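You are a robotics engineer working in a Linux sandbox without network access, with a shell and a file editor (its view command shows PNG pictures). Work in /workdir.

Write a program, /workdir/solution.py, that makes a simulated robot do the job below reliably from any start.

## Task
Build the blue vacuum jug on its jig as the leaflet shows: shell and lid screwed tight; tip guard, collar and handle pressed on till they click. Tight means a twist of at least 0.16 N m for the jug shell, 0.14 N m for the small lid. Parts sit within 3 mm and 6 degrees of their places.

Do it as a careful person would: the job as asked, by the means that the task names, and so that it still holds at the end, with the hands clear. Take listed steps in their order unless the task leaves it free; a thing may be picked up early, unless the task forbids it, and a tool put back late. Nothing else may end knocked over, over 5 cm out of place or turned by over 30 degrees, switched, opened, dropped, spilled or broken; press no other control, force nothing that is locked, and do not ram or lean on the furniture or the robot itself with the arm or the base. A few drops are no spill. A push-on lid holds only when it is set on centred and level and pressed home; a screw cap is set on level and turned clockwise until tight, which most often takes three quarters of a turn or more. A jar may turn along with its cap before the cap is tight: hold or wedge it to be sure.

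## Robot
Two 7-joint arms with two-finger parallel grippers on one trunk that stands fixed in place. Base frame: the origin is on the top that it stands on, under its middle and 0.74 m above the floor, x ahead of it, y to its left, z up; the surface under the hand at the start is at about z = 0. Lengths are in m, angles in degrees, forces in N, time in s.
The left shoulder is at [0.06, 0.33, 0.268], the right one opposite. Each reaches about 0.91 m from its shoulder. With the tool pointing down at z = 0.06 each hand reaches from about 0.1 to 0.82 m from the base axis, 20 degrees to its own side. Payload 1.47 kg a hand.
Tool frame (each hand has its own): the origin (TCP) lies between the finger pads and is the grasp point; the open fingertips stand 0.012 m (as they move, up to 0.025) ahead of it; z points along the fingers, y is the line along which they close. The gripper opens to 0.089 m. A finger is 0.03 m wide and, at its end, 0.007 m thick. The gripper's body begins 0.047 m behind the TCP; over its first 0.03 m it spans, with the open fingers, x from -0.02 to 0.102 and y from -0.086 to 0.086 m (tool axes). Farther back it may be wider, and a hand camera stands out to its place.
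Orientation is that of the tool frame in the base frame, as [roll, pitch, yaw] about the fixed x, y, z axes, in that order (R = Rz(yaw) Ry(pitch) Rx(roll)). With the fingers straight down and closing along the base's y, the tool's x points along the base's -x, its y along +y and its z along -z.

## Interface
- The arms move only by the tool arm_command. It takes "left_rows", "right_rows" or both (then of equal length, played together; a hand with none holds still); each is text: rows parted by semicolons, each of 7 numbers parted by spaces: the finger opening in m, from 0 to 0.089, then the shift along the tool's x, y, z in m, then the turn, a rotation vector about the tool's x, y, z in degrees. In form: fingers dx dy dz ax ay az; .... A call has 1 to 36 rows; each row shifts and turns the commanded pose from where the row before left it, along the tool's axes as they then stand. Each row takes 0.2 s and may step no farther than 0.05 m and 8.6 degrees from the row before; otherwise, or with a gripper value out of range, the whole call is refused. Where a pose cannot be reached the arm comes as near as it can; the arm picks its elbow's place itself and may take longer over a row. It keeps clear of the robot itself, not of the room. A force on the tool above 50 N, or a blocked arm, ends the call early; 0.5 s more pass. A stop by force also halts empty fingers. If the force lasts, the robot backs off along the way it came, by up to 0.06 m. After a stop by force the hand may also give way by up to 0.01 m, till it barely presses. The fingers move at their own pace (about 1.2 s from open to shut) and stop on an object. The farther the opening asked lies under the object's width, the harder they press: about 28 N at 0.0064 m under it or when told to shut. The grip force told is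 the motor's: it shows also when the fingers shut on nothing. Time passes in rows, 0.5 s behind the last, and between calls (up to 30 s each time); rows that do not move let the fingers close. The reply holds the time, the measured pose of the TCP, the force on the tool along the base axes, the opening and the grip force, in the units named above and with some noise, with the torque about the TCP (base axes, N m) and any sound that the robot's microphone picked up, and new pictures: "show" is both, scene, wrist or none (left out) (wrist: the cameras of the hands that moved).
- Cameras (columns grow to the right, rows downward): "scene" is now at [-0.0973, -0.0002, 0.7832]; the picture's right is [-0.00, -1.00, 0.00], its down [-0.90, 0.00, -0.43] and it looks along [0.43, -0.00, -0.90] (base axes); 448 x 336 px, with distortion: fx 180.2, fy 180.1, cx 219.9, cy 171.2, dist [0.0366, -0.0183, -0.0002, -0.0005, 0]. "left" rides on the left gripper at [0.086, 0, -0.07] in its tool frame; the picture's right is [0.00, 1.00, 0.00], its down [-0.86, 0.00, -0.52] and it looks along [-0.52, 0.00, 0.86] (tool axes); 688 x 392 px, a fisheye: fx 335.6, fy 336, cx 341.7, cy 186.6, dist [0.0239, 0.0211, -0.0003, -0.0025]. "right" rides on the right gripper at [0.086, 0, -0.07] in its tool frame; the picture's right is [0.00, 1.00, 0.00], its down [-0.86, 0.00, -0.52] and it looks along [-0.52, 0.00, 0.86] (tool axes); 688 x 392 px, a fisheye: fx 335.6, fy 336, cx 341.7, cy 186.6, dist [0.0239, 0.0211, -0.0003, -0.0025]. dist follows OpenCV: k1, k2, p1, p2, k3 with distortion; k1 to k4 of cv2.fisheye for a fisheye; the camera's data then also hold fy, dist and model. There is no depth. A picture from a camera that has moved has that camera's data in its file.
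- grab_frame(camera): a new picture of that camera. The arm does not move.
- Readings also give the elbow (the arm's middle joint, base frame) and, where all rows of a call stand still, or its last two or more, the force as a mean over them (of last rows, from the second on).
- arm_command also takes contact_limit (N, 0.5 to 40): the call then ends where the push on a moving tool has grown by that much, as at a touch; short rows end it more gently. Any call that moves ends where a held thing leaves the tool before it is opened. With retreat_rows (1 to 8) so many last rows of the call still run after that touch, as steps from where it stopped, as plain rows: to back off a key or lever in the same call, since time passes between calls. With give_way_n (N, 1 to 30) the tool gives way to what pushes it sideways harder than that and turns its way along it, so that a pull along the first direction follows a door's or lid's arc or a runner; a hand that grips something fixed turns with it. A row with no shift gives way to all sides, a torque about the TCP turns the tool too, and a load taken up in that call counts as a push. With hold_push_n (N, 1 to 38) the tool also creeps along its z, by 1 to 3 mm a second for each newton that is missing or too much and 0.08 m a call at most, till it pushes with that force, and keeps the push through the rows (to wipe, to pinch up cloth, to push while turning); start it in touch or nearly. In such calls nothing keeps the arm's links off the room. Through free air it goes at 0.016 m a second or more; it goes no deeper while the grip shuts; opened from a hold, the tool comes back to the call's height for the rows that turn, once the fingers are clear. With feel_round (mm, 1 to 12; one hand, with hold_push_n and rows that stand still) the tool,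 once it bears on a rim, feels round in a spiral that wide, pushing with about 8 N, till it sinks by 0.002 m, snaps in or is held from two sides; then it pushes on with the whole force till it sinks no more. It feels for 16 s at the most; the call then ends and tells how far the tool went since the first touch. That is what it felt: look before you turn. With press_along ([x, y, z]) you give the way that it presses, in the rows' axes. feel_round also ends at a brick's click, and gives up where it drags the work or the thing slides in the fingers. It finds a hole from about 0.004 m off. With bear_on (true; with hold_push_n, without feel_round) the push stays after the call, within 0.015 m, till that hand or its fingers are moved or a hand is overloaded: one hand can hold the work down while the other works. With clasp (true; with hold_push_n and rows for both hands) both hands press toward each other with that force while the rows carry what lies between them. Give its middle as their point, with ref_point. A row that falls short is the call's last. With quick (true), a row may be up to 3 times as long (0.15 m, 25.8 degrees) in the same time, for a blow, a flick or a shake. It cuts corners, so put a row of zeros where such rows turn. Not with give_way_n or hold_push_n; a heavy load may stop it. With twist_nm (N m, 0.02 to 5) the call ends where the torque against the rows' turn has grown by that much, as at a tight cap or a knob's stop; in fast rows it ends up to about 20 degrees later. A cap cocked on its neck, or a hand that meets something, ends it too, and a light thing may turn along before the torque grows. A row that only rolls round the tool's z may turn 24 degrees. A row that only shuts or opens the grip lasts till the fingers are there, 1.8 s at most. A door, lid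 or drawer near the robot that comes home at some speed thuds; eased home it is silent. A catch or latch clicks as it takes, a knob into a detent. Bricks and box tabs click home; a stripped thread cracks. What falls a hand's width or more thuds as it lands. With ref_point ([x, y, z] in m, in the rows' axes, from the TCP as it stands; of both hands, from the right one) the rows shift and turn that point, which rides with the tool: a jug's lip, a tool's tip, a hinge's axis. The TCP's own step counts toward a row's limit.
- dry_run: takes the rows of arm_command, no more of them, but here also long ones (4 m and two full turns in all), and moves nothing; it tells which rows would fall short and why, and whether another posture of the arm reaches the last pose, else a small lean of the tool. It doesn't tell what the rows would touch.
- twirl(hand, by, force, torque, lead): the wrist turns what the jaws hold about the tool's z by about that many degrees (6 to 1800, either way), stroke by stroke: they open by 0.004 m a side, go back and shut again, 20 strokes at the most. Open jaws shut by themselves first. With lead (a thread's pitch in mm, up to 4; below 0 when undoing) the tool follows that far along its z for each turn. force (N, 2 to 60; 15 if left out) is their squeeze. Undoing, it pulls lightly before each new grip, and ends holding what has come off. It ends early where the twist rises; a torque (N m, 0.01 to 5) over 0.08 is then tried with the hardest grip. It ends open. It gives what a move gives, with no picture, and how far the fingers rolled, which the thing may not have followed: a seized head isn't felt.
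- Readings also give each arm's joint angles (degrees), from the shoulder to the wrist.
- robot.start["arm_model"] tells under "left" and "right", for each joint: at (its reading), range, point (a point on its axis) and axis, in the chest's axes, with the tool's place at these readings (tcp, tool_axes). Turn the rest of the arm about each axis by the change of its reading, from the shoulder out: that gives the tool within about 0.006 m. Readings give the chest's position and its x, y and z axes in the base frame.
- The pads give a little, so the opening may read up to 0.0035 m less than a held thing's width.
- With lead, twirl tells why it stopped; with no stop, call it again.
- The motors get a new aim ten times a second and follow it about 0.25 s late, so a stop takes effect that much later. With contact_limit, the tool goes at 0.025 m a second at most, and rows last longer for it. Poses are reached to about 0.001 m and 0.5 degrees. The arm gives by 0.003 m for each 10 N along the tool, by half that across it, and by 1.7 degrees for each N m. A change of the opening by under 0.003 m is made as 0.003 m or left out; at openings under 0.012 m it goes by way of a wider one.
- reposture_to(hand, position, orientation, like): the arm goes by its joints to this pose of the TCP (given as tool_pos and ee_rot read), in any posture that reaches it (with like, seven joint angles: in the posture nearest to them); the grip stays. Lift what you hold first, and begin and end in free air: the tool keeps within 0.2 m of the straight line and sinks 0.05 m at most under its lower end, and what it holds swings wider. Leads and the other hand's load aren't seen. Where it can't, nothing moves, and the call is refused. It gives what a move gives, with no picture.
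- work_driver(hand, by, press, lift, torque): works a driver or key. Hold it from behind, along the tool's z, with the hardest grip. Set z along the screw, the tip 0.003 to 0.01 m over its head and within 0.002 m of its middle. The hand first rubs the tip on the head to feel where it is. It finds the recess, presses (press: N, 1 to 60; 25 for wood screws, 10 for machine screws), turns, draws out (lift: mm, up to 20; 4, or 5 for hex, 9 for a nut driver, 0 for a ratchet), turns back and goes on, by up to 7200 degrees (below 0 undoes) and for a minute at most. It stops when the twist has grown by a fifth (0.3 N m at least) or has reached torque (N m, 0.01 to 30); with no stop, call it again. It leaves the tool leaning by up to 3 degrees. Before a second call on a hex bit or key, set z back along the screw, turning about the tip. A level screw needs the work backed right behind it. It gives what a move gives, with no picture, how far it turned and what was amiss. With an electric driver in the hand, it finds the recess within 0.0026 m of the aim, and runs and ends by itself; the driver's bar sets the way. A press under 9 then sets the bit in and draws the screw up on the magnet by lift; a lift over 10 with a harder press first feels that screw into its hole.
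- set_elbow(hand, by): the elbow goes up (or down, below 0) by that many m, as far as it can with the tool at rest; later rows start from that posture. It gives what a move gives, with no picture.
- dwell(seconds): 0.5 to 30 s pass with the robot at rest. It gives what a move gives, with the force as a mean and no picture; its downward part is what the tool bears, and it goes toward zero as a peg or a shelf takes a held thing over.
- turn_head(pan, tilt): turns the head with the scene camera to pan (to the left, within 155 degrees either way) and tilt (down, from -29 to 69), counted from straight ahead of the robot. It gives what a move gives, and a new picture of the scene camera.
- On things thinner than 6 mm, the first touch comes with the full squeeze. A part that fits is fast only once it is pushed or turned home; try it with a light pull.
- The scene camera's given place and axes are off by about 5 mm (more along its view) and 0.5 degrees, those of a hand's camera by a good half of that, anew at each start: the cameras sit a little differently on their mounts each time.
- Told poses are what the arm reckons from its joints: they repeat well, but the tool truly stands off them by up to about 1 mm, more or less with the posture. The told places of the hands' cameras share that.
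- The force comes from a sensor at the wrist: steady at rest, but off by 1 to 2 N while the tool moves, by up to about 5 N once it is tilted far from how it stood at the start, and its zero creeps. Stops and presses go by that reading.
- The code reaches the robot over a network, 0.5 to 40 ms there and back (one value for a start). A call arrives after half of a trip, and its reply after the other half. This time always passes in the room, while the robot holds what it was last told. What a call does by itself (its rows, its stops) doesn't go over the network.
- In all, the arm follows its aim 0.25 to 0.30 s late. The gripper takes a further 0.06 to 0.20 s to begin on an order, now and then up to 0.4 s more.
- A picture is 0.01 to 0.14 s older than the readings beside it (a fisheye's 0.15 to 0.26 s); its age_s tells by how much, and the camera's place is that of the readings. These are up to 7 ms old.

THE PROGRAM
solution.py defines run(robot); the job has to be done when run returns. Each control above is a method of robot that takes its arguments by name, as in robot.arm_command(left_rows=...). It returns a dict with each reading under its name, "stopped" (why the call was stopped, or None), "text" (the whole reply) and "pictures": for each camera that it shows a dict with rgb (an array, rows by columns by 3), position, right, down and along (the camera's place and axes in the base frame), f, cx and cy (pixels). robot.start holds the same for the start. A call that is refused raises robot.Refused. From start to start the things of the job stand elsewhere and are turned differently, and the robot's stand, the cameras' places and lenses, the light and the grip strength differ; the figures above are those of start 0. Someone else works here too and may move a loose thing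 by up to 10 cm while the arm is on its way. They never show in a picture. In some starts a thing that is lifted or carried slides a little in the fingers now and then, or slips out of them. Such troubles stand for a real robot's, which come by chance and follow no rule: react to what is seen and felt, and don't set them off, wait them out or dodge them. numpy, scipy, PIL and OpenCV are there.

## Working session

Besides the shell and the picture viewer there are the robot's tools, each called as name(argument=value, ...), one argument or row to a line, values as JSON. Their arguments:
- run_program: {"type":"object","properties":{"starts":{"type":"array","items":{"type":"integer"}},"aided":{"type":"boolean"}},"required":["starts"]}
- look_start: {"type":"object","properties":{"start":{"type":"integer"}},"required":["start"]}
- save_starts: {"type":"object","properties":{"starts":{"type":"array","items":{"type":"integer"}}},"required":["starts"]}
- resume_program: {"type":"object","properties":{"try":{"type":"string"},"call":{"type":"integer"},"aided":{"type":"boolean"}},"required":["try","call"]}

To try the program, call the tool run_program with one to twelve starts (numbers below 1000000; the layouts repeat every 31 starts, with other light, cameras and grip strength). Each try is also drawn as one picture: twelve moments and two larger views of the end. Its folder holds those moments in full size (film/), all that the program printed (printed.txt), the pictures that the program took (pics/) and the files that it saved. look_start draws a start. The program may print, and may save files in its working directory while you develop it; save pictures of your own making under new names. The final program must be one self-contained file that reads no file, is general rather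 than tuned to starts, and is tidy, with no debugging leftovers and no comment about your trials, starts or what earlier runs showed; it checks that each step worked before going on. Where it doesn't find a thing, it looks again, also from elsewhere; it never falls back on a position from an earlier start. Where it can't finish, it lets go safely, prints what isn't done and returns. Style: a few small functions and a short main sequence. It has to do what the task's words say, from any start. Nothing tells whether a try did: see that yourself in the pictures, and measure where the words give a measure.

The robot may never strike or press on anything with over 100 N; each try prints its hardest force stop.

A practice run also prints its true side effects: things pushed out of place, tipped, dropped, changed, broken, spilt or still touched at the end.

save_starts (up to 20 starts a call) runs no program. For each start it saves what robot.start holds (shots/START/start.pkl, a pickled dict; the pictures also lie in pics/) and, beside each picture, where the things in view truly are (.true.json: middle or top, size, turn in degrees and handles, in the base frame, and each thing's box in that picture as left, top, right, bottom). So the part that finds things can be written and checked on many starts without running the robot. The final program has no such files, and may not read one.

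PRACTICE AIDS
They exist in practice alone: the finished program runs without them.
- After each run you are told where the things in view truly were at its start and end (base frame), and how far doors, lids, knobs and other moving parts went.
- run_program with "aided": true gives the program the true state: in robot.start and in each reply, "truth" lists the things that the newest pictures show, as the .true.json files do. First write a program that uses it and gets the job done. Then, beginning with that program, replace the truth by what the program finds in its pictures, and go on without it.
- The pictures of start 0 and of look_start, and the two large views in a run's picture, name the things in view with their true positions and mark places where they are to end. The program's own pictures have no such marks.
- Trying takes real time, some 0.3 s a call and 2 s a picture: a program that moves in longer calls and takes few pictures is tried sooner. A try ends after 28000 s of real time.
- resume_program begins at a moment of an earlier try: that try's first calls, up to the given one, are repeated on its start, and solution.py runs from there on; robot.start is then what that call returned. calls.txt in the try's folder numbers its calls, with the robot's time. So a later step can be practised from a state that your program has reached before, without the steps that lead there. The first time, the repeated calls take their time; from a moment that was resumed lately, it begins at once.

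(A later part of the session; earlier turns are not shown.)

run_program(
  starts=[412,413,414,415,416,417,418,419,420,421,422,423],
)

```text
start 412: the program ran to its end; ended at 1118 s after 746 calls; force stops 0; side effects: none; picture: runs/090_start412/film.png
truly, at the start (base frame, m): small base cap middle [0.102, 0.198, 0.01], turned 130.0 degrees; rubber cushion middle [0.223, 0.258, 0.006], turned -60.0 degrees; glass liner middle [0.569, 0.309, 0.068], turned 79.0 degrees; neck gasket middle [0.219, 0.163, 0.006], turned -162.0 degrees; trim ring middle [0.427, -0.102, 0.002], turned -85.0 degrees; short strainer middle [0.154, -0.038, 0.021], turned -137.0 degrees; tip guard middle [0.169, 0.023, 0.006], turned -11.0 degrees; jug shell middle [0.354, 0.103, 0.043], turned -143.0 degrees; spout collar middle [0.21, -0.403, 0.018], turned 124.0 degrees; jug handle middle [0.415, -0.251, 0.064], turned 90.0 degrees; small lid middle [0.193, -0.187, 0.016], turned 77.0 degrees; leaflet middle [0.585, -0.013, 0.133], turned -90.0 degrees
truly, at the end (base frame, m): small base cap middle [0.28, 0.01, 0.022], turned 145.0 degrees; trim ring middle [0.28, 0.01, 0.146], turned -87.0 degrees; jug shell middle [0.28, 0.01, 0.092], turned -31.0 degrees; spout collar middle [0.28, 0.011, 0.167], turned -90.0 degrees; jug handle middle [0.28, 0.068, 0.132], turned -90.0 degrees; small lid middle [0.28, 0.017, 0.188], turned -91.0 degrees
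moving the shell to a free place
moving the collar to a free place
moving the base cap to a free place
base cap: the fingers stand at 72.4 mm, not at 79.6
the jug is built

start 413: the program ran to its end; ended at 1021 s after 672 calls; force stops 0; side effects: none; picture: runs/090_start413/film.png
truly, at the start (base frame, m): small base cap middle [0.238, 0.295, 0.01], turned 16.0 degrees; rubber cushion middle [0.393, 0.15, 0.006], turned 26.0 degrees; glass liner middle [0.372, 0.257, 0.068], turned -63.0 degrees; neck gasket middle [0.5, 0.351, 0.006], turned -120.0 degrees; trim ring middle [0.321, -0.223, 0.002], turned 0.0 degrees; short strainer middle [0.067, -0.079, 0.021], turned -146.0 degrees; tip guard middle [0.379, 0.051, 0.006], turned -2.0 degrees; jug shell middle [0.244, 0.475, 0.043], turned 68.0 degrees; spout collar middle [0.375, -0.051, 0.018], turned -170.0 degrees; jug handle middle [0.415, -0.201, 0.064], turned 90.0 degrees; small lid middle [0.256, -0.118, 0.016], turned 135.0 degrees; leaflet middle [0.58, 0.054, 0.133], turned -91.0 degrees
truly, at the end (base frame, m): small base cap middle [0.28, 0.06, 0.022], turned 26.0 degrees; trim ring middle [0.28, 0.06, 0.146], turned 1.0 degrees; jug shell middle [0.28, 0.06, 0.092], turned 153.0 degrees; spout collar middle [0.28, 0.061, 0.167], turned -90.0 degrees; jug handle middle [0.28, 0.118, 0.132], turned -90.0 degrees; small lid middle [0.28, 0.067, 0.188], turned -90.0 degrees
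moving the shell to a free place
moving the strainer to a free place
the handle is fast, though the picture does not show it quite in its place
strainer: the fingers stand at 33.5 mm, not at 41.0
the jug is built

start 414: the program ran to its end; ended at 1028 s after 689 calls; force stops 1, the hardest at 50 N; side effects: none; picture: runs/090_start414/film.png
truly, at the start (base frame, m): small base cap middle [0.073, 0.159, 0.01], turned 158.0 degrees; rubber cushion middle [0.235, 0.263, 0.006], turned 147.0 degrees; glass liner middle [0.245, 0.494, 0.068], turned -90.0 degrees; neck gasket middle [0.276, 0.163, 0.006], turned -11.0 degrees; trim ring middle [0.323, -0.208, 0.002], turned -167.0 degrees; short strainer middle [0.417, -0.112, 0.021], turned -41.0 degrees; tip guard middle [0.135, -0.05, 0.006], turned 96.0 degrees; jug shell middle [0.419, 0.103, 0.043], turned 5.0 degrees; spout collar middle [0.224, -0.32, 0.018], turned -86.0 degrees; jug handle middle [0.415, -0.251, 0.064], turned 90.0 degrees; small lid middle [0.407, -0.384, 0.016], turned -35.0 degrees; leaflet middle [0.581, -0.052, 0.133], turned -88.0 degrees
truly, at the end (base frame, m): small base cap middle [0.28, 0.01, 0.022], turned 145.0 degrees; glass liner middle [0.279, 0.01, 0.094], turned 179.0 degrees; neck gasket middle [0.279, 0.01, 0.159], turned -47.0 degrees; trim ring middle [0.28, 0.01, 0.146], turned -167.0 degrees; short strainer middle [0.279, 0.01, 0.15], turned -16.0 degrees; jug shell middle [0.28, 0.01, 0.092], turned -161.0 degrees; spout collar middle [0.28, 0.011, 0.167], turned -89.0 degrees; jug handle middle [0.279, 0.068, 0.132], turned -89.0 degrees; small lid middle [0.28, 0.017, 0.188], turned -90.0 degrees
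moving the shell to a free place
base cap: there is no way to it
moving the base cap to a free place
moving the collar to a free place
the jug is built

start 415: the program ran to its end; ended at 1100 s after 743 calls; force stops 0; side effects: none; picture: runs/090_start415/film.png
truly, at the start (base frame, m): small base cap middle [0.104, 0.165, 0.01], turned -27.0 degrees; rubber cushion middle [0.294, 0.458, 0.006], turned -148.0 degrees; glass liner middle [0.416, 0.199, 0.068], turned -130.0 degrees; neck gasket middle [0.196, 0.376, 0.006], turned -170.0 degrees; trim ring middle [0.284, 0.0, 0.002], turned -47.0 degrees; short strainer middle [0.252, -0.15, 0.021], turned 88.0 degrees; tip guard middle [0.235, 0.541, 0.006], turned -62.0 degrees; jug shell middle [0.418, 0.339, 0.043], turned -31.0 degrees; spout collar middle [0.388, 0.056, 0.018], turned 176.0 degrees; jug handle middle [0.415, -0.101, 0.064], turned 90.0 degrees; small lid middle [0.408, -0.199, 0.016], turned -133.0 degrees; leaflet middle [0.584, 0.16, 0.133], turned -90.0 degrees
truly, at the end (base frame, m): small base cap middle [0.28, 0.16, 0.022], turned -35.0 degrees; trim ring middle [0.28, 0.16, 0.146], turned -46.0 degrees; short strainer middle [0.281, 0.16, 0.15], turned 121.0 degrees; jug shell middle [0.28, 0.16, 0.092], turned 91.0 degrees; spout collar middle [0.28, 0.161, 0.167], turned -89.0 degrees; jug handle middle [0.28, 0.218, 0.132], turned -90.0 degrees; small lid middle [0.28, 0.167, 0.188], turned -91.0 degrees; leaflet middle [0.584, 0.16, 0.133], turned -90.0 degrees
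moving the shell to a free place
base cap: there is no way to it
base cap: there is no way to it
moving the base cap to a free place
collar: the fingers stand at 50.8 mm, not at 58.0
the jug is built

start 416: the program ran to its end; ended at 1037 s after 677 calls; force stops 0; side effects: none; picture: runs/090_start416/film.png
truly, at the start (base frame, m): small base cap middle [0.219, 0.377, 0.01], turned -154.0 degrees; rubber cushion middle [0.374, -0.073, 0.006], turned 129.0 degrees; glass liner middle [0.405, 0.28, 0.072], turned -90.0 degrees; neck gasket middle [0.345, 0.382, 0.006], turned 75.0 degrees; trim ring middle [0.128, 0.052, 0.002], turned 159.0 degrees; short strainer middle [0.416, -0.374, 0.021], turned 96.0 degrees; tip guard middle [0.485, 0.292, 0.006], turned -15.0 degrees; jug shell middle [0.396, 0.129, 0.043], turned -13.0 degrees; spout collar middle [0.288, -0.137, 0.018], turned 1.0 degrees; jug handle middle [0.415, -0.251, 0.064], turned 90.0 degrees; small lid middle [0.229, -0.301, 0.016], turned 43.0 degrees; leaflet middle [0.584, 0.01, 0.133], turned -90.0 degrees
truly, at the end (base frame, m): small base cap middle [0.28, 0.01, 0.022], turned 145.0 degrees; glass liner middle [0.281, 0.01, 0.094], turned -146.0 degrees; neck gasket middle [0.28, 0.01, 0.159], turned 17.0 degrees; trim ring middle [0.28, 0.01, 0.146], turned -142.0 degrees; short strainer middle [0.28, 0.009, 0.15], turned 153.0 degrees; jug shell middle [0.28, 0.01, 0.092], turned -139.0 degrees; spout collar middle [0.28, 0.011, 0.167], turned -92.0 degrees; jug handle middle [0.282, 0.068, 0.132], turned -92.0 degrees; small lid middle [0.28, 0.017, 0.188], turned -91.0 degrees
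moving the shell to a free place
moving the base cap to a free place
moving the lid to a free place
lid: it is not where it was
the jug is built

start 417: the program ran to its end; ended at 990 s after 688 calls; force stops 1, the hardest at 50 N; side effects: none; picture: runs/090_start417/film.png
truly, at the start (base frame, m): small base cap middle [0.325, 0.287, 0.01], turned -95.0 degrees; rubber cushion middle [0.165, 0.473, 0.006], turned 32.0 degrees; glass liner middle [0.414, 0.488, 0.068], turned -117.0 degrees; neck gasket middle [0.291, 0.561, 0.006], turned 89.0 degrees; trim ring middle [0.347, -0.375, 0.002], turned 138.0 degrees; short strainer middle [0.168, 0.203, 0.021], turned -24.0 degrees; tip guard middle [0.442, 0.233, 0.006], turned -170.0 degrees; jug shell middle [0.418, 0.104, 0.043], turned 28.0 degrees; spout collar middle [0.303, -0.059, 0.018], turned -126.0 degrees; jug handle middle [0.415, -0.151, 0.064], turned 90.0 degrees; small lid middle [0.12, -0.205, 0.016], turned 28.0 degrees; leaflet middle [0.584, 0.11, 0.133], turned -90.0 degrees
truly, at the end (base frame, m): small base cap middle [0.28, 0.11, 0.022], turned -155.0 degrees; trim ring middle [0.28, 0.11, 0.146], turned -171.0 degrees; jug shell middle [0.28, 0.11, 0.092], turned 35.0 degrees; spout collar middle [0.28, 0.111, 0.167], turned -97.0 degrees; jug handle middle [0.287, 0.167, 0.132], turned -97.0 degrees; small lid middle [0.281, 0.117, 0.188], turned -98.0 degrees; leaflet middle [0.584, 0.11, 0.133], turned -90.0 degrees
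moving the cushion to a free place
moving the shell to a free place
moving the lid to a free place
the jug is built

start 418: the program ran to its end; ended at 929 s after 632 calls; force stops 0; side effects: none; picture: runs/090_start418/film.png
truly, at the start (base frame, m): small base cap middle [0.219, 0.322, 0.01], turned -1.0 degrees; rubber cushion middle [0.29, 0.221, 0.006], turned -66.0 degrees; glass liner middle [0.04, 0.176, 0.068], turned -148.0 degrees; neck gasket middle [0.485, 0.433, 0.006], turned -70.0 degrees; trim ring middle [0.426, -0.266, 0.002], turned -31.0 degrees; short strainer middle [0.142, -0.136, 0.021], turned -102.0 degrees; tip guard middle [0.102, 0.099, 0.006], turned -83.0 degrees; jug shell middle [0.362, 0.12, 0.043], turned 150.0 degrees; spout collar middle [0.299, -0.071, 0.018], turned 76.0 degrees; jug handle middle [0.365, -0.201, 0.064], turned 90.0 degrees; small lid middle [0.397, -0.371, 0.016], turned -5.0 degrees; leaflet middle [0.534, 0.06, 0.133], turned -90.0 degrees
truly, at the end (base frame, m): small base cap middle [0.23, 0.06, 0.022], turned 25.0 degrees; trim ring middle [0.23, 0.059, 0.146], turned 27.0 degrees; short strainer middle [0.231, 0.059, 0.15], turned -74.0 degrees; jug shell middle [0.23, 0.06, 0.092], turned -88.0 degrees; spout collar middle [0.23, 0.061, 0.167], turned -90.0 degrees; jug handle middle [0.23, 0.118, 0.132], turned -90.0 degrees; small lid middle [0.23, 0.067, 0.188], turned -91.0 degrees
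moving the shell to a free place
the jug is built

start 419: the program ran to its end; ended at 1052 s after 697 calls; force stops 0; side effects: none; picture: runs/090_start419/film.png
truly, at the start (base frame, m): small base cap middle [0.123, 0.197, 0.01], turned -125.0 degrees; rubber cushion middle [0.544, 0.259, 0.006], turned 118.0 degrees; glass liner middle [0.45, 0.437, 0.068], turned -162.0 degrees; neck gasket middle [0.22, 0.474, 0.006], turned 101.0 degrees; trim ring middle [0.334, -0.128, 0.002], turned 5.0 degrees; short strainer middle [0.1, -0.029, 0.021], turned 119.0 degrees; tip guard middle [0.325, 0.311, 0.006], turned -3.0 degrees; jug shell middle [0.412, 0.122, 0.042], turned -31.0 degrees; spout collar middle [0.245, -0.308, 0.018], turned -81.0 degrees; jug handle middle [0.415, -0.251, 0.064], turned 90.0 degrees; small lid middle [0.453, -0.368, 0.016], turned 89.0 degrees; leaflet middle [0.561, -0.024, 0.133], turned -91.0 degrees
truly, at the end (base frame, m): small base cap middle [0.28, 0.01, 0.022], turned 145.0 degrees; trim ring middle [0.28, 0.011, 0.146], turned 35.0 degrees; short strainer middle [0.281, 0.01, 0.15], turned 85.0 degrees; jug shell middle [0.28, 0.01, 0.092], turned -145.0 degrees; spout collar middle [0.28, 0.011, 0.167], turned -91.0 degrees; jug handle middle [0.281, 0.068, 0.132], turned -91.0 degrees; small lid middle [0.28, 0.017, 0.188], turned -91.0 degrees
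moving the shell to a free place
moving the strainer to a free place
moving the base cap to a free place
the jug is built

start 420: the program ran to its end; ended at 1223 s after 802 calls; force stops 0; side effects: none; picture: runs/090_start420/film.png
truly, at the start (base frame, m): small base cap middle [0.066, 0.193, 0.01], turned 128.0 degrees; rubber cushion middle [0.195, 0.381, 0.006], turned 57.0 degrees; glass liner middle [0.355, 0.657, 0.068], turned 49.0 degrees; neck gasket middle [0.539, 0.454, 0.006], turned 103.0 degrees; trim ring middle [0.381, 0.04, 0.002], turned -54.0 degrees; short strainer middle [0.421, 0.175, 0.021], turned 97.0 degrees; tip guard middle [0.311, 0.318, 0.006], turned 145.0 degrees; jug shell middle [0.458, 0.315, 0.042], turned 7.0 degrees; spout collar middle [0.491, -0.188, 0.018], turned -26.0 degrees; jug handle middle [0.415, -0.101, 0.064], turned 90.0 degrees; small lid middle [0.322, -0.119, 0.016], turned 10.0 degrees; leaflet middle [0.584, 0.16, 0.133], turned -90.0 degrees
truly, at the end (base frame, m): small base cap middle [0.28, 0.16, 0.022], turned 146.0 degrees; trim ring middle [0.28, 0.16, 0.146], turned -57.0 degrees; jug shell middle [0.28, 0.16, 0.092], turned -146.0 degrees; spout collar middle [0.28, 0.161, 0.167], turned -90.0 degrees; jug handle middle [0.28, 0.218, 0.132], turned -90.0 degrees; small lid middle [0.28, 0.167, 0.188], turned -92.0 degrees; leaflet middle [0.584, 0.16, 0.133], turned -90.0 degrees
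moving the cushion to a free place
moving the shell to a free place
moving the base cap to a free place
handle: the left hand did not get there (stopped in row 4 (left hand): the held thing left the tool; the commanded pose is now the measured one)
moving the handle to a free place
the jug is built

start 421: the program ran to its end; ended at 1234 s after 818 calls; force stops 0; side effects: none; picture: runs/090_start421/film.png
truly, at the start (base frame, m): small base cap middle [0.086, 0.114, 0.01], turned -66.0 degrees; rubber cushion middle [0.416, 0.105, 0.006], turned -23.0 degrees; glass liner middle [0.405, 0.38, 0.072], turned -90.0 degrees; neck gasket middle [0.324, 0.45, 0.006], turned -154.0 degrees; trim ring middle [0.408, -0.242, 0.002], turned -106.0 degrees; short strainer middle [0.354, 0.109, 0.021], turned -173.0 degrees; tip guard middle [0.199, 0.191, 0.006], turned 65.0 degrees; jug shell middle [0.399, 0.247, 0.043], turned -2.0 degrees; spout collar middle [0.324, -0.05, 0.018], turned -115.0 degrees; jug handle middle [0.415, -0.151, 0.064], turned 90.0 degrees; small lid middle [0.268, -0.27, 0.016], turned 128.0 degrees; leaflet middle [0.569, 0.12, 0.133], turned -90.0 degrees
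truly, at the end (base frame, m): small base cap middle [0.28, 0.11, 0.022], turned -34.0 degrees; trim ring middle [0.28, 0.11, 0.146], turned -108.0 degrees; jug shell middle [0.28, 0.11, 0.092], turned -118.0 degrees; spout collar middle [0.28, 0.111, 0.167], turned -89.0 degrees; jug handle middle [0.279, 0.168, 0.132], turned -89.0 degrees; small lid middle [0.28, 0.117, 0.188], turned -89.0 degrees; leaflet middle [0.569, 0.12, 0.133], turned -90.0 degrees
moving the shell to a free place
moving the strainer to a free place
moving the lid to a free place
moving the base cap to a free place
shell: it is not where it was
strainer: the fingers stand at 34.0 mm, not at 41.0
the jug is built

start 422: the program ran to its end; ended at 933 s after 608 calls; force stops 1, the hardest at 50 N; side effects: none; picture: runs/090_start422/film.png
truly, at the start (base frame, m): small base cap middle [0.252, 0.073, 0.01], turned 5.0 degrees; rubber cushion middle [0.486, 0.224, 0.006], turned 19.0 degrees; glass liner middle [0.141, 0.181, 0.068], turned 121.0 degrees; neck gasket middle [0.41, 0.267, 0.006], turned 7.0 degrees; trim ring middle [0.132, 0.011, 0.002], turned -1.0 degrees; short strainer middle [0.156, -0.098, 0.021], turned 61.0 degrees; tip guard middle [0.377, -0.036, 0.006], turned -102.0 degrees; jug shell middle [0.403, 0.095, 0.042], turned 67.0 degrees; spout collar middle [0.395, -0.224, 0.018], turned -126.0 degrees; jug handle middle [0.415, -0.351, 0.064], turned 90.0 degrees; small lid middle [0.224, -0.289, 0.016], turned 11.0 degrees; leaflet middle [0.584, -0.09, 0.133], turned -90.0 degrees
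truly, at the end (base frame, m): small base cap middle [0.28, -0.09, 0.022], turned -34.0 degrees; trim ring middle [0.28, -0.09, 0.146], turned 0.0 degrees; jug shell middle [0.28, -0.09, 0.092], turned 117.0 degrees; spout collar middle [0.28, -0.089, 0.167], turned -89.0 degrees; jug handle middle [0.279, -0.032, 0.132], turned -89.0 degrees; small lid middle [0.28, -0.083, 0.188], turned -90.0 degrees
moving the shell to a free place
the jug is built

start 423: the program ran to its end; ended at 981 s after 660 calls; force stops 0; side effects: none; picture: runs/090_start423/film.png
truly, at the start (base frame, m): small base cap middle [0.419, 0.516, 0.01], turned 102.0 degrees; rubber cushion middle [0.285, 0.578, 0.006], turned 25.0 degrees; glass liner middle [0.314, 0.457, 0.068], turned -5.0 degrees; neck gasket middle [0.222, 0.343, 0.006], turned 35.0 degrees; trim ring middle [0.297, -0.217, 0.002], turned -27.0 degrees; short strainer middle [0.408, 0.122, 0.021], turned -108.0 degrees; tip guard middle [0.225, 0.225, 0.006], turned 103.0 degrees; jug shell middle [0.381, 0.294, 0.042], turned 66.0 degrees; spout collar middle [0.406, 0.021, 0.018], turned 128.0 degrees; jug handle middle [0.415, -0.151, 0.064], turned 90.0 degrees; small lid middle [0.43, -0.271, 0.016], turned 55.0 degrees; leaflet middle [0.584, 0.11, 0.133], turned -90.0 degrees
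truly, at the end (base frame, m): small base cap middle [0.28, 0.11, 0.022], turned 25.0 degrees; glass liner middle [0.279, 0.11, 0.094], turned -74.0 degrees; neck gasket middle [0.28, 0.11, 0.159], turned -47.0 degrees; trim ring middle [0.28, 0.11, 0.146], turned -4.0 degrees; short strainer middle [0.28, 0.109, 0.15], turned -114.0 degrees; jug shell middle [0.28, 0.11, 0.092], turned -136.0 degrees; spout collar middle [0.28, 0.111, 0.167], turned -99.0 degrees; jug handle middle [0.29, 0.167, 0.132], turned -99.0 degrees; small lid middle [0.281, 0.117, 0.188], turned -100.0 degrees; leaflet middle [0.584, 0.11, 0.133], turned -90.0 degrees
moving the shell to a free place
gasket: the fingers stand at 2.0 mm, not at 8.0
the jug is built
```

```bash
cd /workdir && cat src/6_steps.py
```

```text
# ---------------------------------------------------------------- the leaflet's steps

SNUG, HARD = 0.2, 0.36
PAD_SPOTS = [(0, 0.008), (0, 0.005), (0.008, 0.006), (-0.008, 0.006), (0.011, 0.004), (-0.011, 0.004)]


@dataclass(eq=False)
class Hold:
    """A way to grip a part, in its own frame: the fingertips go down to `tips`, where it is `width` wide."""
    tips: float
    width: float
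    squeeze: float = 0.007
    along: float = 0.0
    aside: float = 0.0
    yaws: tuple = range(0, 360, 10)
    leans: tuple = (0, 20, -20, 35, -35, -50)

    @property
    def opening(self):
        return min(OPEN, self.width + 0.013)

    def tool(self, yaw, lean, aside=0.0):
        """The tool's pose on the part. A leaning pad holds it near its lowest corner."""
        R = tool_down(yaw, lean)
        corner = 0.015 * np.sign(lean) * R[:, 0]
        beyond = (corner + 0.012 * R[:, 2]) * [1, 1, 0] * (0.6 if abs(lean) < 40 else 1)
        place = [self.along, 0, self.tips] + aside * R[:, 1] + beyond
        return Pose(place - corner - finger_reach(self.width) * R[:, 2], R)

    def loads(self, part, leans):
        hand = hand_balls(self.width)[PADS:]
        tools = [self.tool(*way) for way in itertools.product(self.yaws, leans, {self.aside, -self.aside})]
        return [Load(part, self, tool.inverse(), (180 - tool.tilt) / 30) for tool in tools
                if gap(hand, tool, [part.shape.distance]) > 0]

    def headroom(self, tool):
        """How far the hand stays above the bench while its fingers shut."""
        tips = tool.p[2] + tool.R[2] @ [0, 0, finger_reach(self.width)]
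        corner = tips - abs(tool.R[2, :2]) @ [0.015, self.opening / 2 + 0.007]
        return min(corner, gap(hand_balls(self.opening)[PADS:], tool, [lambda points: points[:, 2]]) - 0.003)

    def landing(self, part, tool):
        """The most upright pose in which the part can be let go on the bench, with the tool at that pose on it.
        The more it would still lean, the higher that may be. Just short of its side it could fall either way."""
        axis = np.cross(UP, tool.R[:, 2])
        for tilt in (*range(0, 65, 5), *range(90, 180, 5)):
            R = Rotation.from_rotvec(tilt * axis / (norm(axis) + 1e-9), degrees=True).as_matrix()
            rest = Pose(max(0, part.shape.depth(R) - R[2] @ part.shape.middle) * UP, R)
            if (rest @ tool).tilt > 107 and self.headroom(rest @ tool) > -(3 + tilt / 5) * MM:
                return rest.shifted(max(0, -self.headroom(rest @ tool)) * UP)
        return rest

    def pinches(self, part, pose, solids):
        """Grips from all sides for a part that has tumbled to that pose, if need be with a corner of the pads."""
        hand, shut = hand_balls(self.opening), hand_balls(self.width) - [0, 0, 0, 2.5 * MM]
        for yaw, lean in itertools.product(self.yaws, range(-175, 180, 10)):
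            R = tool_down(yaw, lean)
            point = [self.along, 0, min(self.tips + 0.004, part.shape.height - MM)] + self.aside * R[:, 1]
            for edge, depth in PAD_SPOTS if (pose.R @ R)[2, 2] < -0.45 and abs((pose.R @ R)[2, 1]) < 0.4 else ():
                tool = Pose(point + R @ [edge, 0, depth - finger_reach(self.width)], R)
                if (self.headroom(pose @ tool) > 0 and gap(hand, pose @ tool, solids) > 0.002
                        and gap(shut, tool, [part.shape.distance]) > 0):
                    rest = self.landing(part, tool)
                    awkward = (360 - (pose @ tool).tilt - (rest @ tool).tilt) / 30 + abs(edge) / 0.005
                    fall = part.middle(rest)[2] - part.shape.depth(rest.R)
                    yield Load(part, self, tool.inverse(), rest.tilt / 4 + fall / 0.004 + awkward, rest)


def lower(arm, pose, depth):
    """Lower the load gently, to `depth` under that pose at most; returns how far above the pose it came to bear."""
    height = math.inf
    while 0.003 < arm.load_pose.p[2] - pose.p[2] < height - 0.001 or height == math.inf:
        height = arm.load_pose.p[2] - pose.p[2]
        arm.rise(-height - depth, step=0.003, contact_limit=4)
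    arm.check_grip()
    return arm.load_pose.p[2] - pose.p[2]


def rub_in(arm, pose, depth):
    """Lower a load that has too little play to drop in by itself. Where it bears, it is led round in small circles
    under a light push, for as long as that makes it sink."""
    height, before = lower(arm, pose, depth), math.inf
    while 0.003 < height < before - MM:
        arm.follow([arm.aimed.shifted(aside) for aside in [*np.tile(circle(MM, 0, 6), (2, 1)), 0]], hold_push_n=2.5)
        arm.ease()
        height, before = lower(arm, pose, depth), height
    return height


def lower_in(arm, pose, depth, entered=0.0045):
    """Lower the load to that pose; where it bears higher than `entered` above it, lift it and try a little aside."""
    above, heights = arm.aimed, []
    attempt, spacing = (rub_in, 2 * MM) if arm.load.part in (HANDLE, STRAINER) else (lower, MM)
    asides = sorted(square(2 * spacing, spacing), key=norm)
    for aside in asides[:5] + asides[:21]:
        if heights:
            arm.rise(above.p[2] - arm.aimed.p[2])
            arm.move(above.shifted(aside))
        heights.append(attempt(arm, pose, depth))
        if heights[-1] < max(entered, max(heights) - 0.005):
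            return heights[-1]
    raise Trouble(f"it stays {min(heights) / MM:.0f} mm too high")


def set_on(arm, step, seat):
    lower_in(arm, step.first_touch(seat), step.touch - step.home + MM)


def feed_in(arm, step, seat):
    """The strainer's foot would hook under the gasket and lift the jug, so once it is through it is not drawn back."""
    arm.cell.engaged = step.part
    lower_in(arm, step.first_touch(seat), step.touch - step.home + MM, entered=step.caught - step.touch)


def stir_on(arm, step, seat):
    """A ring swings between the pads where it catches, so it is led down over the rim in small circles."""
    lower(arm, step.first_touch(seat), 0)
    centre, rounds = arm.aimed, np.tile(circle(1.5 * MM, 0, 6), (6, 1))[:35]
    arm.follow([centre.shifted(aside - 0.2 * MM * k * UP) for k, aside in enumerate([*rounds, np.zeros(3)])])
    lower(arm, seat, MM)


def drop_onto_hexagon(arm, step, seat):
    """Turn the cap under a light push till its socket takes the jig's hexagon."""
    for _ in range(2):
        if arm.load_pose.p[2] > step.home + 2.5 * MM:
            arm.twist(seat.p, 66, rate=3, hold_push_n=5, twist_nm=0.12)
            arm.ease()
    if arm.load_pose.p[2] > step.home + 2.5 * MM:
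        raise Trouble("it does not drop onto the hexagon")


def clicks(arm, sink):
    """Push harder and harder till there is a click, or till the hand has sunk that far without one."""
    try:
        arm.press(43, lambda sunk: "snap" in arm.cell.heard or sunk > sink)
    except Trouble:
        if "snap" not in arm.cell.heard:  # the jolt of a click may trip the force stop
            raise
        arm.cell.stopped_at = None
    return "snap" in arm.cell.heard


def touch_top(arm, step, seat):
    """Let go of the part and set the fingertips on its top; returns how far that stands too high."""
    opening, along = step.pushed_by
    top = Pose(seat.apply([along, 0, step.part.shape.height + finger_reach(opening)]), tool_down(arm.pose.yaw))
    arm.release()
    arm.rise(top.p[2] + 0.016 - arm.pose.p[2], step=0.006)
    arm.fingers(opening)
    arm.settle(top.shifted(0.014 * UP))
    arm.rise(-0.015, step=0.004, contact_limit=4)
    return max(0, arm.pose.p[2] - top.p[2])


def press_top(arm, step, seat):
    if not clicks(arm, touch_top(arm, step, seat) + 0.005):
        raise Trouble("it does not click")


def press(arm, step, seat):
    """Push the part home in the grip. Where it slides in the fingers instead, push on its top."""
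    if not clicks(arm, 0.003):
        press_top(arm, step, seat)


def tamp(arm, step, seat):
    """A soft ring slides in the light grip where it drags, so it is pushed down from above."""
    touch_top(arm, step, seat)
    arm.press(10, lambda sunk: sunk > 0.012)


def tighten(arm, seat, slack):
    """Turn on by single degrees; tells whether the thread came to a hard stop, or stayed snug as the pads slid."""
    twists = [0]
    while twists[-1] < HARD and np.sum(np.array(twists) > SNUG) < 22:
        if arm.wound > 150:
            return False
        arm.twist(seat.p, 1, hold_push_n=5)
        twists.append(abs(arm.reading("moment")[2] - slack))
    return True


def screw(arm, step, seat):
    """Turn it clockwise by half turns till it is tight."""
    arm.cell.engaged = step.part
    for _ in range(7):
        slack = arm.reading("moment")[2]
        stiff = arm.twist(seat.p, np.clip(110 - arm.wound, 12, 180), hold_push_n=5, twist_nm=0.1)
        tight = stiff and tighten(arm, seat, slack)
        if tight and arm.load_pose.p[2] > step.home + 2 * MM:
            raise Trouble("it is stiff before it is down")
        arm.ease()
        if tight:
            return
        regrip(arm, step, seat)
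    raise Trouble("it does not get tight")


def regrip(arm, step, seat):
    """Let go, turn the hand back by half a turn above the part, and grip it again."""
    pose = Pose([*seat.p[:2], arm.load_pose.p[2]], turn("z", arm.load_pose.yaw))
    load = Load(step.part, step.hold, step.hold.tool(arm.pose.yaw + 180 - pose.yaw, 0).inverse())
    arm.release()
    arm.rise(0.024)
    arm.twist(arm.aimed.p, -180, rate=15)
    arm.settle(pose @ load.pose.inverse())
    arm.grasp(load, pose)


@dataclass(eq=False)
class Step:
    """How a part goes on. Its underside is clear of the jug above `clear`, first bears on it at `touch` and ends at
    `home`; from `caught` down it may not be lifted off again. It is lined up with `base`, held with one of the `leans`
    and brought home by the `actions`. `spares` are further holds, good only for moving it about the bench. `pushed_by`
    is the opening of the fingers that push on its top, and where along it they do."""
    part: Thing
    hold: Hold
    clear: float
    touch: float
    home: float
    actions: tuple = (set_on,)
    base: Thing = JIG
    leans: tuple = (0,)
    beside: float = 0.0
    headings: tuple = range(0, 360, 30)
    spares: tuple = ()
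    pushed_by: tuple = (0.0, 0.0)
    caught: float = 0.0

    def seats(self, jig):
        return [jig @ Pose([0, self.beside, self.home], turn("z", yaw)) for yaw in self.headings]

    def first_touch(self, seat):
        return seat.shifted((self.touch - self.home) * UP)

    @property
    def fastens(self):
        return self.actions[-1] in (press, press_top, screw)

    def sits(self, pose, seat, play):
        """Whether the pose is the seat's, with that much play to the sides."""
        off = self.part.middle(pose) - self.part.middle(seat)
        turned = self.part in (COLLAR, HANDLE) and abs(wrap(pose.yaw - seat.yaw)) > 6
        return norm(off[:2]) < play and abs(off[2]) < 0.003 and pose.tilt < 6 and not turned


COARSE = range(0, 360, 20)
BESIDE_LUGS = (-40, -20, 0, 20, 40, 140, 160, 180, 200, 220)
NECK_LEANS = (0, 20, -20, 45, -45, 70, -70, 90, -90)
STEPS = [
    Step(CAP, Hold(0.0125, 0.0796), 0.018, 0.017, 0.012, (set_on, drop_onto_hexagon), spares=[Hold(0, 0.036)]),
    Step(GUARD, Hold(0.004, 0.0148), 0.032, 0.023, 0.0225, (set_on, press)),
    Step(CUSHION, Hold(0.003, 0.0348, squeeze=0.0018), 0.034, 0.0345, 0.022, (stir_on, tamp), pushed_by=(0.019, 0)),
    Step(LINER, Hold(0.122, 0.038, yaws=COARSE, leans=NECK_LEANS), 0.034, 0.026, 0.026, leans=NECK_LEANS,
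         spares=[Hold(0.040, 0.0696, leans=(90, -90, 75, -75))]),
    Step(GASKET, Hold(0.005, 0.008, squeeze=0.005, aside=0.0175, leans=(20, -20, 35, -35)), 0.162, 0.154, 0.1535,
         leans=(20, -20), base=LINER, spares=[Hold(-0.004, 0.0034, squeeze=0.0034, aside=0.0205)]),
    Step(SHELL, Hold(0.124, 0.0508, yaws=COARSE, leans=NECK_LEANS), 0.165, 0.029, 0.024, (set_on, screw),
         spares=[Hold(0.082, 0.083, leans=(90, -90)),
                 Hold(-0.004, 0.005, squeeze=0.005, aside=0.0415, yaws=COARSE, leans=(135, -135, 150, -150))],
         caught=0.029),
    Step(RING, Hold(0, 0.0608), 0.165, 0.163, 0.144, (stir_on,)),
    Step(COLLAR, Hold(0.018, 0.058, yaws=BESIDE_LUGS), 0.165, 0.150, 0.149, (set_on, press_top), headings=[-90],
         pushed_by=(0.046, 0)),
    Step(HANDLE, Hold(0.1055, 0.0149, along=0.010, yaws=(0, 180), leans=(0,)), 0.081, 0.068, 0.068, (set_on, press_top),
         beside=0.0572, headings=[-90], pushed_by=(0, 0.009),
         spares=[Hold(0.060, 0.008, squeeze=0.008, along=-0.023, yaws=(90, 270)),
                 Hold(0.060, 0.0149, along=-0.023, yaws=(0, 180))]),
    Step(STRAINER, Hold(0.037, 0.041), 0.185, 0.1465, 0.129, (feed_in,), spares=[Hold(0.010, 0.0267)], caught=0.1615),
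    Step(LID, Hold(0.017, 0.059, yaws=BESIDE_LUGS), 0.185, 0.1763, 0.1723, (set_on, screw), headings=[-90],
         spares=[Hold(0.003, 0.042)], caught=0.1763),
]
STEP_OF = {step.part: step for step in STEPS}


# ---------------------------------------------------------------- planning

def taking(tool):
    return [tool.backed(0.06), tool, lifted(tool, 0.06)]


def seating(cell, step, load):
    """Ways to bring the load onto the jug: from above, to the first touch, and on through a first turn."""
    ways, turns = [], (25, 50, 75) if step.part in (CAP, SHELL, LID) else ()
    for seat in step.seats(cell.where[JIG]):
        down = step.first_touch(seat) @ load.pose.inverse()
        above = down.shifted((step.clear + 0.04 - step.touch) * UP)
        ways.append([above, down, *(down.spun(-angle, seat.p) for angle in turns)])
    return ways


def putting(spots, load):
    return [taking(spot @ load.rest @ load.pose.inverse())[::-1] for spot in spots]


def around(cell, load, where):
    """What the hand has to keep clear of as it takes a part. The handle's top is gripped right above its stand."""
    on_stand = load.hold is STEP_OF[HANDLE].hold and where[HANDLE].tilt < 15
    return cell.solids([load.part, STAND] if on_stand else [load.part], where)


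def plans(cell, loads, onward, skip, where, count=5):
    """(arm, load, posture) for the best ways to take a part such that one of the ways `onward(load)` is open."""
    grips = [(load, where[load.part] @ load.pose.inverse()) for load in loads]
    grips = [(load, taking(tool)) for load, tool in grips if tool.tilt > 115 and load.hold.headroom(tool) > -MM]
    if not grips:
        return []
    loads, ways = zip(*grips)
    part, opening, near = loads[0].part, loads[0].hold.opening, around(cell, loads[0], where)
    picks = [(cost + loads[i].cost, arm, i, q) for arm in cell.arms for cost, i, q in arm.options(ways, near, opening)]
    found, tried = [], set()
    for cost, arm, i, q in sorted(picks, key=lambda pick: pick[0]):
        if (arm, i) in tried or len(found) == count or len(tried) == 40:
            continue
        tried.add((arm, i))
        rest = arm.options(onward(loads[i]), cell.solids([part, *skip], where), opening, loads[i])
        if rest and arm.route(q, cell.solids((), where)):
            found.append((cost + rest[0][0], arm, loads[i], q))
    return [plan[1:] for plan in sorted(found, key=lambda plan: plan[0])]


def seat_plans(cell, step, count=5, lying_at=None):
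    """Plans to take the part straight to the jug, for when all steps before it are done."""
    before = {earlier.part: earlier.seats(cell.where[JIG])[0] for earlier in STEPS[:STEPS.index(step)]}
    where = {**cell.where, **before, step.part: lying_at or cell.where[step.part]}
    return plans(cell, step.hold.loads(step.part, step.leans), lambda load: seating(cell, step, load), [JIG, *before],
                 where, count)


def crowding(cell, part):
    """A function that tells how much room places on the bench leave a part, and the hand that is to come for it."""
    solids = cell.solids([part]) + [cylinder(Pose(arm.shoulder), 0.11, -0.3, 0) for arm in cell.arms]
    return lambda places: np.min([solid(places) for solid in solids], 0)


def free_places(cell, part):
    """Places on the bench, first those where the hand has the most room."""
    jig = cell.where[JIG]
    places = bench_grid([(0.16, 0.5), (max(-0.5, jig.p[1] - 0.5), 0.55)], 0, 0.02).reshape(-1, 3)
    room = np.minimum(crowding(cell, part)(places), norm(places - jig.p) - 0.09)
    scores = np.minimum(room, 0.14) - 0.08 * norm(places - jig.p)
    scores[room < part.shape.radius + 0.02] = -1
    while scores.max() > -1:
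        place = places[scores.argmax()]
        scores[norm(places - place) < 0.10] = -1
        yield place


def turned_round(part, spots):
    return [spot.spun(yaw, part.middle(spot)) for spot in spots for yaw in range(0, 360, 30)]


def standings(cell, step):
    """Poses in which to stand a part up: in its holder if it needs one, else where it can be put on from."""
    if step.part is HANDLE:
        return [cell.where[STAND] @ ON_STAND @ Pose().spun(yaw, PEG) for yaw in (0, 180)]
    if step.part is LINER:
        return turned_round(LINER, [cell.where[CUP] @ IN_CUP])
    spots = (Pose(place) for place in free_places(cell, step.part) if seat_plans(cell, step, 1, Pose(place)))
    return turned_round(step.part, itertools.islice(spots, 5))


def lyings(cell, part, R):
    """Poses in which to lay a part down, tilted by `R`."""
    above = part.shape.depth(R) * UP - R @ part.shape.middle
    return turned_round(part, [Pose(place + above, R) for place in itertools.islice(free_places(cell, part), 5)])


def holder(part, spots):
    """The thing that a part is set into at those spots, if any."""
    return {LINER: [CUP], HANDLE: [STAND]}.get(part, []) if spots[0].tilt < 45 else []


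def rightings(cell, step, pose):
    """Lists of grips by which a part at that pose may be stood up or brought nearer to that, the better ones first."""
    yield step.hold.loads(step.part, step.hold.leans)
    most = 1 if step.part is HANDLE else max(pose.tilt - 20, 30)
    for hold in () if step.part.tumbled else (step.hold, *step.spares):
        yield [load for load in hold.pinches(step.part, pose, cell.solids([step.part])) if load.rest.tilt < most]


def shiftings(cell, step, pose):
    """Lists of grips by which a part that lies at that pose may be moved, to lie much as it does."""
    for hold in (step.hold, *step.spares):
        if step.part.tumbled:
            yield hold.loads(step.part, hold.leans)
        else:
            yield [replace(load, rest=Pose(), cost=(180 - (pose @ load.pose.inverse()).tilt) / 30)
                   for load in hold.pinches(step.part, pose, cell.solids([step.part]))]


def move_plans(cell, step, pose, grips, spots):
    """Plans to move a part from that pose to one of the spots, by the first list of `grips` that allows of any."""
    for loads in grips(cell, step, pose) if spots else ():
        found = plans(cell, loads, lambda load: putting(spots, load), holder(step.part, spots),
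                      {**cell.where, step.part: pose})
        if found:
            return found
    return []


def restage_plans(cell, step):
    """Plans to stand a part up in a better place or else to lay it where that can be done, and the poses to aim for."""
    pose, stands = cell.where[step.part], standings(cell, step)
    found = move_plans(cell, step, pose, rightings, stands)
    if found or pose.tilt < 45:
        return found, stands
    spots = lyings(cell, step.part, (step.part.tumbled[0][0] if step.part.tumbled else pose).R)
    if not step.part.tumbled:
        spots = [spot for spot in spots[::2] if move_plans(cell, step, spot, rightings, stands)]
    return move_plans(cell, step, pose, shiftings, spots), spots


def draggings(cell, part):
    """Lists of ways for shut fingers to draw a part along, into the open first and then toward the jig. They bear on
    its top, or else on the end of it that has the most room."""
    pose, middle, room = cell.where[part], part.middle(cell.where[part]), crowding(cell, part)
    level = middle + (part.shape.depth(-pose.R) - 2 * MM) * UP + square(0.08, MM)
    top = level[part.solid(pose)(level) < part.solid(pose)(level).min() + MM]
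    ends = 0.15 * middle + 0.85 * pose.apply(np.vstack(part.shape.hulls))
    least = min(room(middle[None])[0] - 2 * MM, part.shape.radius)
    ring = middle + circle(part.shape.radius + 0.015, 0, 24)
    shifts = circle(max(0.025, part.shape.radius), 0, 12)
    shifts = [shift for shift in shifts if room(np.linspace(middle, middle + shift, 9)).min() > least]
    shifts.sort(key=lambda by: norm(middle + by - cell.where[JIG].p) - room(ring + by).clip(max=0.05).sum())
    spots = top[norm(top - top.mean(0)).argmin()], ends[(room(ends) + room(ends + 0.06 * UP)).argmax()]
    for spot, shift, lean in itertools.product(spots, shifts[:4], (0, -25)):
        tools = [Pose(spot, tool_down(yaw, lean)) @ Pose([0.015 * (lean < 0), 0, -finger_reach(0)]) for yaw in COARSE]
        yield [[tool.shifted(by) for by in (0.05 * UP, 2 * MM * UP, 2 * MM * UP + shift)] for tool in tools]
```

```bash
cd /workdir && ls runs/090_start423 && wc -l runs/090_start423/calls.txt && sed -n 400,660p runs/090_start423/calls.txt | cut -c1-220
```

```text
calls.txt
film
film.png
pics
printed.txt
solution.py
660 runs/090_start423/calls.txt
400 652.1 s arm_command
401 653.1 s arm_command
402 653.8 s arm_command
403 655.7 s arm_command
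404 657.9 s arm_command
405 658.6 s arm_command
406 659.4 s arm_command
407 660.1 s arm_command
408 660.9 s arm_command
409 661.6 s arm_command
410 662.4 s arm_command
411 663.1 s arm_command
412 663.9 s arm_command
413 664.6 s arm_command
414 665.4 s arm_command
415 666.1 s arm_command
416 666.9 s arm_command
417 667.7 s arm_command
418 668.4 s arm_command
419 669.2 s arm_command
420 670.0 s arm_command
421 670.8 s arm_command
422 671.5 s arm_command
423 672.3 s arm_command
424 673.0 s arm_command
425 673.8 s arm_command
426 675.9 s arm_command
427 677.3 s arm_command
428 677.3 s dry_run
429 678.5 s arm_command
430 679.6 s arm_command
431 680.4 s arm_command
432 682.7 s reposture_to
433 684.1 s reposture_to
434 688.0 s arm_command
435 689.5 s reposture_to
436 691.6 s reposture_to
437 693.5 s reposture_to
438 693.5 s dry_run
439 694.3 s arm_command
440 695.1 s arm_command
441 697.8 s arm_command
442 698.5 s arm_command
443 699.3 s arm_command
444 700.1 s arm_command
445 700.9 s arm_command
446 703.0 s arm_command
447 703.7 s arm_command
448 705.1 s arm_command
449 706.7 s arm_command
450 708.6 s reposture_to
451 709.6 s reposture_to
452 710.6 s reposture_to
453 711.6 s reposture_to
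454 712.7 s reposture_to
455 714.2 s arm_command
456 715.0 s arm_command
457 716.2 s arm_command
458 717.4 s arm_command
459 725.1 s arm_command
460 726.7 s arm_command
461 727.8 s arm_command
462 727.9 s dry_run
463 729.0 s arm_command
464 730.2 s arm_command
465 730.9 s arm_command
466 732.3 s reposture_to
467 733.5 s reposture_to
468 735.3 s arm_command
469 737.4 s reposture_to
470 738.6 s reposture_to
471 738.6 s dry_run
472 740.2 s arm_command
473 742.0 s arm_command
474 744.6 s arm_command
475 745.4 s arm_command
476 746.1 s arm_command
477 747.0 s arm_command
478 748.3 s arm_command
479 749.1 s arm_command
480 750.5 s arm_command
481 751.8 s arm_command
482 753.0 s reposture_to
483 753.9 s reposture_to
484 755.5 s reposture_to
485 757.1 s reposture_to
486 758.8 s reposture_to
487 760.4 s arm_command
488 761.1 s arm_command
489 762.4 s arm_command
490 763.1 s arm_command
491 765.8 s arm_command
492 767.1 s arm_command
493 768.9 s arm_command
494 770.5 s arm_command
495 771.2 s arm_command
496 772.9 s arm_command
497 773.6 s arm_command
498 774.4 s arm_command
499 775.1 s arm_command
500 776.6 s arm_command
501 777.3 s arm_command
502 779.2 s arm_command
503 780.2 s dwell
504 780.2 s dry_run
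505 781.3 s arm_command
506 782.5 s arm_command
507 783.2 s arm_command
508 785.2 s reposture_to
509 786.9 s reposture_to
510 788.7 s reposture_to
511 790.8 s arm_command
512 793.0 s reposture_to
513 794.3 s reposture_to
514 794.3 s dry_run
515 795.9 s arm_command
516 796.9 s arm_command
517 799.5 s arm_command
518 800.3 s arm_command
519 801.0 s arm_command
520 801.9 s arm_command
521 803.9 s arm_command
522 804.7 s arm_command
523 806.3 s arm_command
524 807.6 s arm_command
525 809.0 s reposture_to
526 810.1 s reposture_to
527 811.3 s reposture_to
528 812.5 s reposture_to
529 813.6 s reposture_to
530 814.8 s reposture_to
531 816.1 s reposture_to
532 817.3 s reposture_to
533 818.5 s reposture_to
534 819.3 s reposture_to
535 820.2 s reposture_to
536 821.8 s arm_command
537 822.5 s arm_command
538 823.7 s arm_command
539 825.7 s arm_command
540 826.9 s arm_command
541 828.4 s arm_command
542 830.0 s arm_command
543 830.7 s arm_command
544 832.4 s arm_command
545 833.1 s arm_command
546 833.9 s arm_command
547 834.6 s arm_command
548 835.4 s arm_command
549 836.1 s arm_command
550 836.9 s arm_command
551 837.6 s arm_command
552 838.4 s arm_command
553 840.1 s arm_command
554 840.2 s dry_run
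555 841.3 s arm_command
556 842.5 s arm_command
557 843.2 s arm_command
558 845.5 s reposture_to
559 847.5 s reposture_to
560 850.2 s arm_command
561 852.4 s reposture_to
562 854.5 s reposture_to
563 854.6 s dry_run
564 855.3 s arm_command
565 856.3 s arm_command
566 859.0 s arm_command
567 859.7 s arm_command
568 860.5 s arm_command
569 861.3 s arm_command
570 862.9 s arm_command
571 863.6 s arm_command
572 865.0 s arm_command
573 867.2 s arm_command
574 868.4 s reposture_to
575 869.4 s reposture_to
576 870.3 s reposture_to
577 871.3 s reposture_to
578 872.2 s reposture_to
579 873.8 s arm_command
580 874.5 s arm_command
581 875.7 s arm_command
582 879.7 s arm_command
583 881.0 s arm_command
584 881.0 s dry_run
585 882.2 s arm_command
586 883.4 s arm_command
587 884.1 s arm_command
588 885.9 s reposture_to
589 888.0 s reposture_to
590 890.9 s arm_command
591 892.6 s reposture_to
592 894.4 s reposture_to
593 894.4 s dry_run
594 895.1 s arm_command
595 896.5 s arm_command
596 899.1 s arm_command
597 899.9 s arm_command
598 900.6 s arm_command
599 901.5 s arm_command
600 903.6 s arm_command
601 904.4 s arm_command
602 905.7 s arm_command
603 907.1 s arm_command
604 908.4 s reposture_to
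605 909.3 s reposture_to
606 910.6 s reposture_to
607 911.9 s reposture_to
608 913.1 s reposture_to
609 914.4 s reposture_to
610 915.7 s reposture_to
611 917.1 s reposture_to
612 918.7 s arm_command
613 919.4 s arm_command
614 920.7 s arm_command
615 922.6 s arm_command
616 930.0 s arm_command
617 932.1 s arm_command
618 933.5 s arm_command
619 934.4 s arm_command
620 937.4 s arm_command
621 938.5 s arm_command
622 939.2 s arm_command
623 941.1 s arm_command
624 948.3 s arm_command
625 949.1 s arm_command
626 949.8 s arm_command
627 950.6 s arm_command
628 951.3 s arm_command
629 952.1 s arm_command
630 952.8 s arm_command
631 953.6 s arm_command
632 954.3 s arm_command
633 955.1 s arm_command
634 955.9 s arm_command
635 956.6 s arm_command
636 957.4 s arm_command
637 958.1 s arm_command
638 958.9 s arm_command
639 959.6 s arm_command
640 960.4 s arm_command
641 961.1 s arm_command
642 961.9 s arm_command
643 962.6 s arm_command
644 963.4 s arm_command
645 964.2 s arm_command
646 964.9 s arm_command
647 965.7 s arm_command
648 966.4 s arm_command
649 967.2 s arm_command
650 967.9 s arm_command
651 968.7 s arm_command
652 969.5 s arm_command
653 971.6 s arm_command
654 972.8 s arm_command
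655 972.8 s dry_run
656 973.9 s arm_command
657 975.1 s arm_command
658 975.9 s arm_command
659 978.9 s reposture_to
660 980.9 s reposture_to
```

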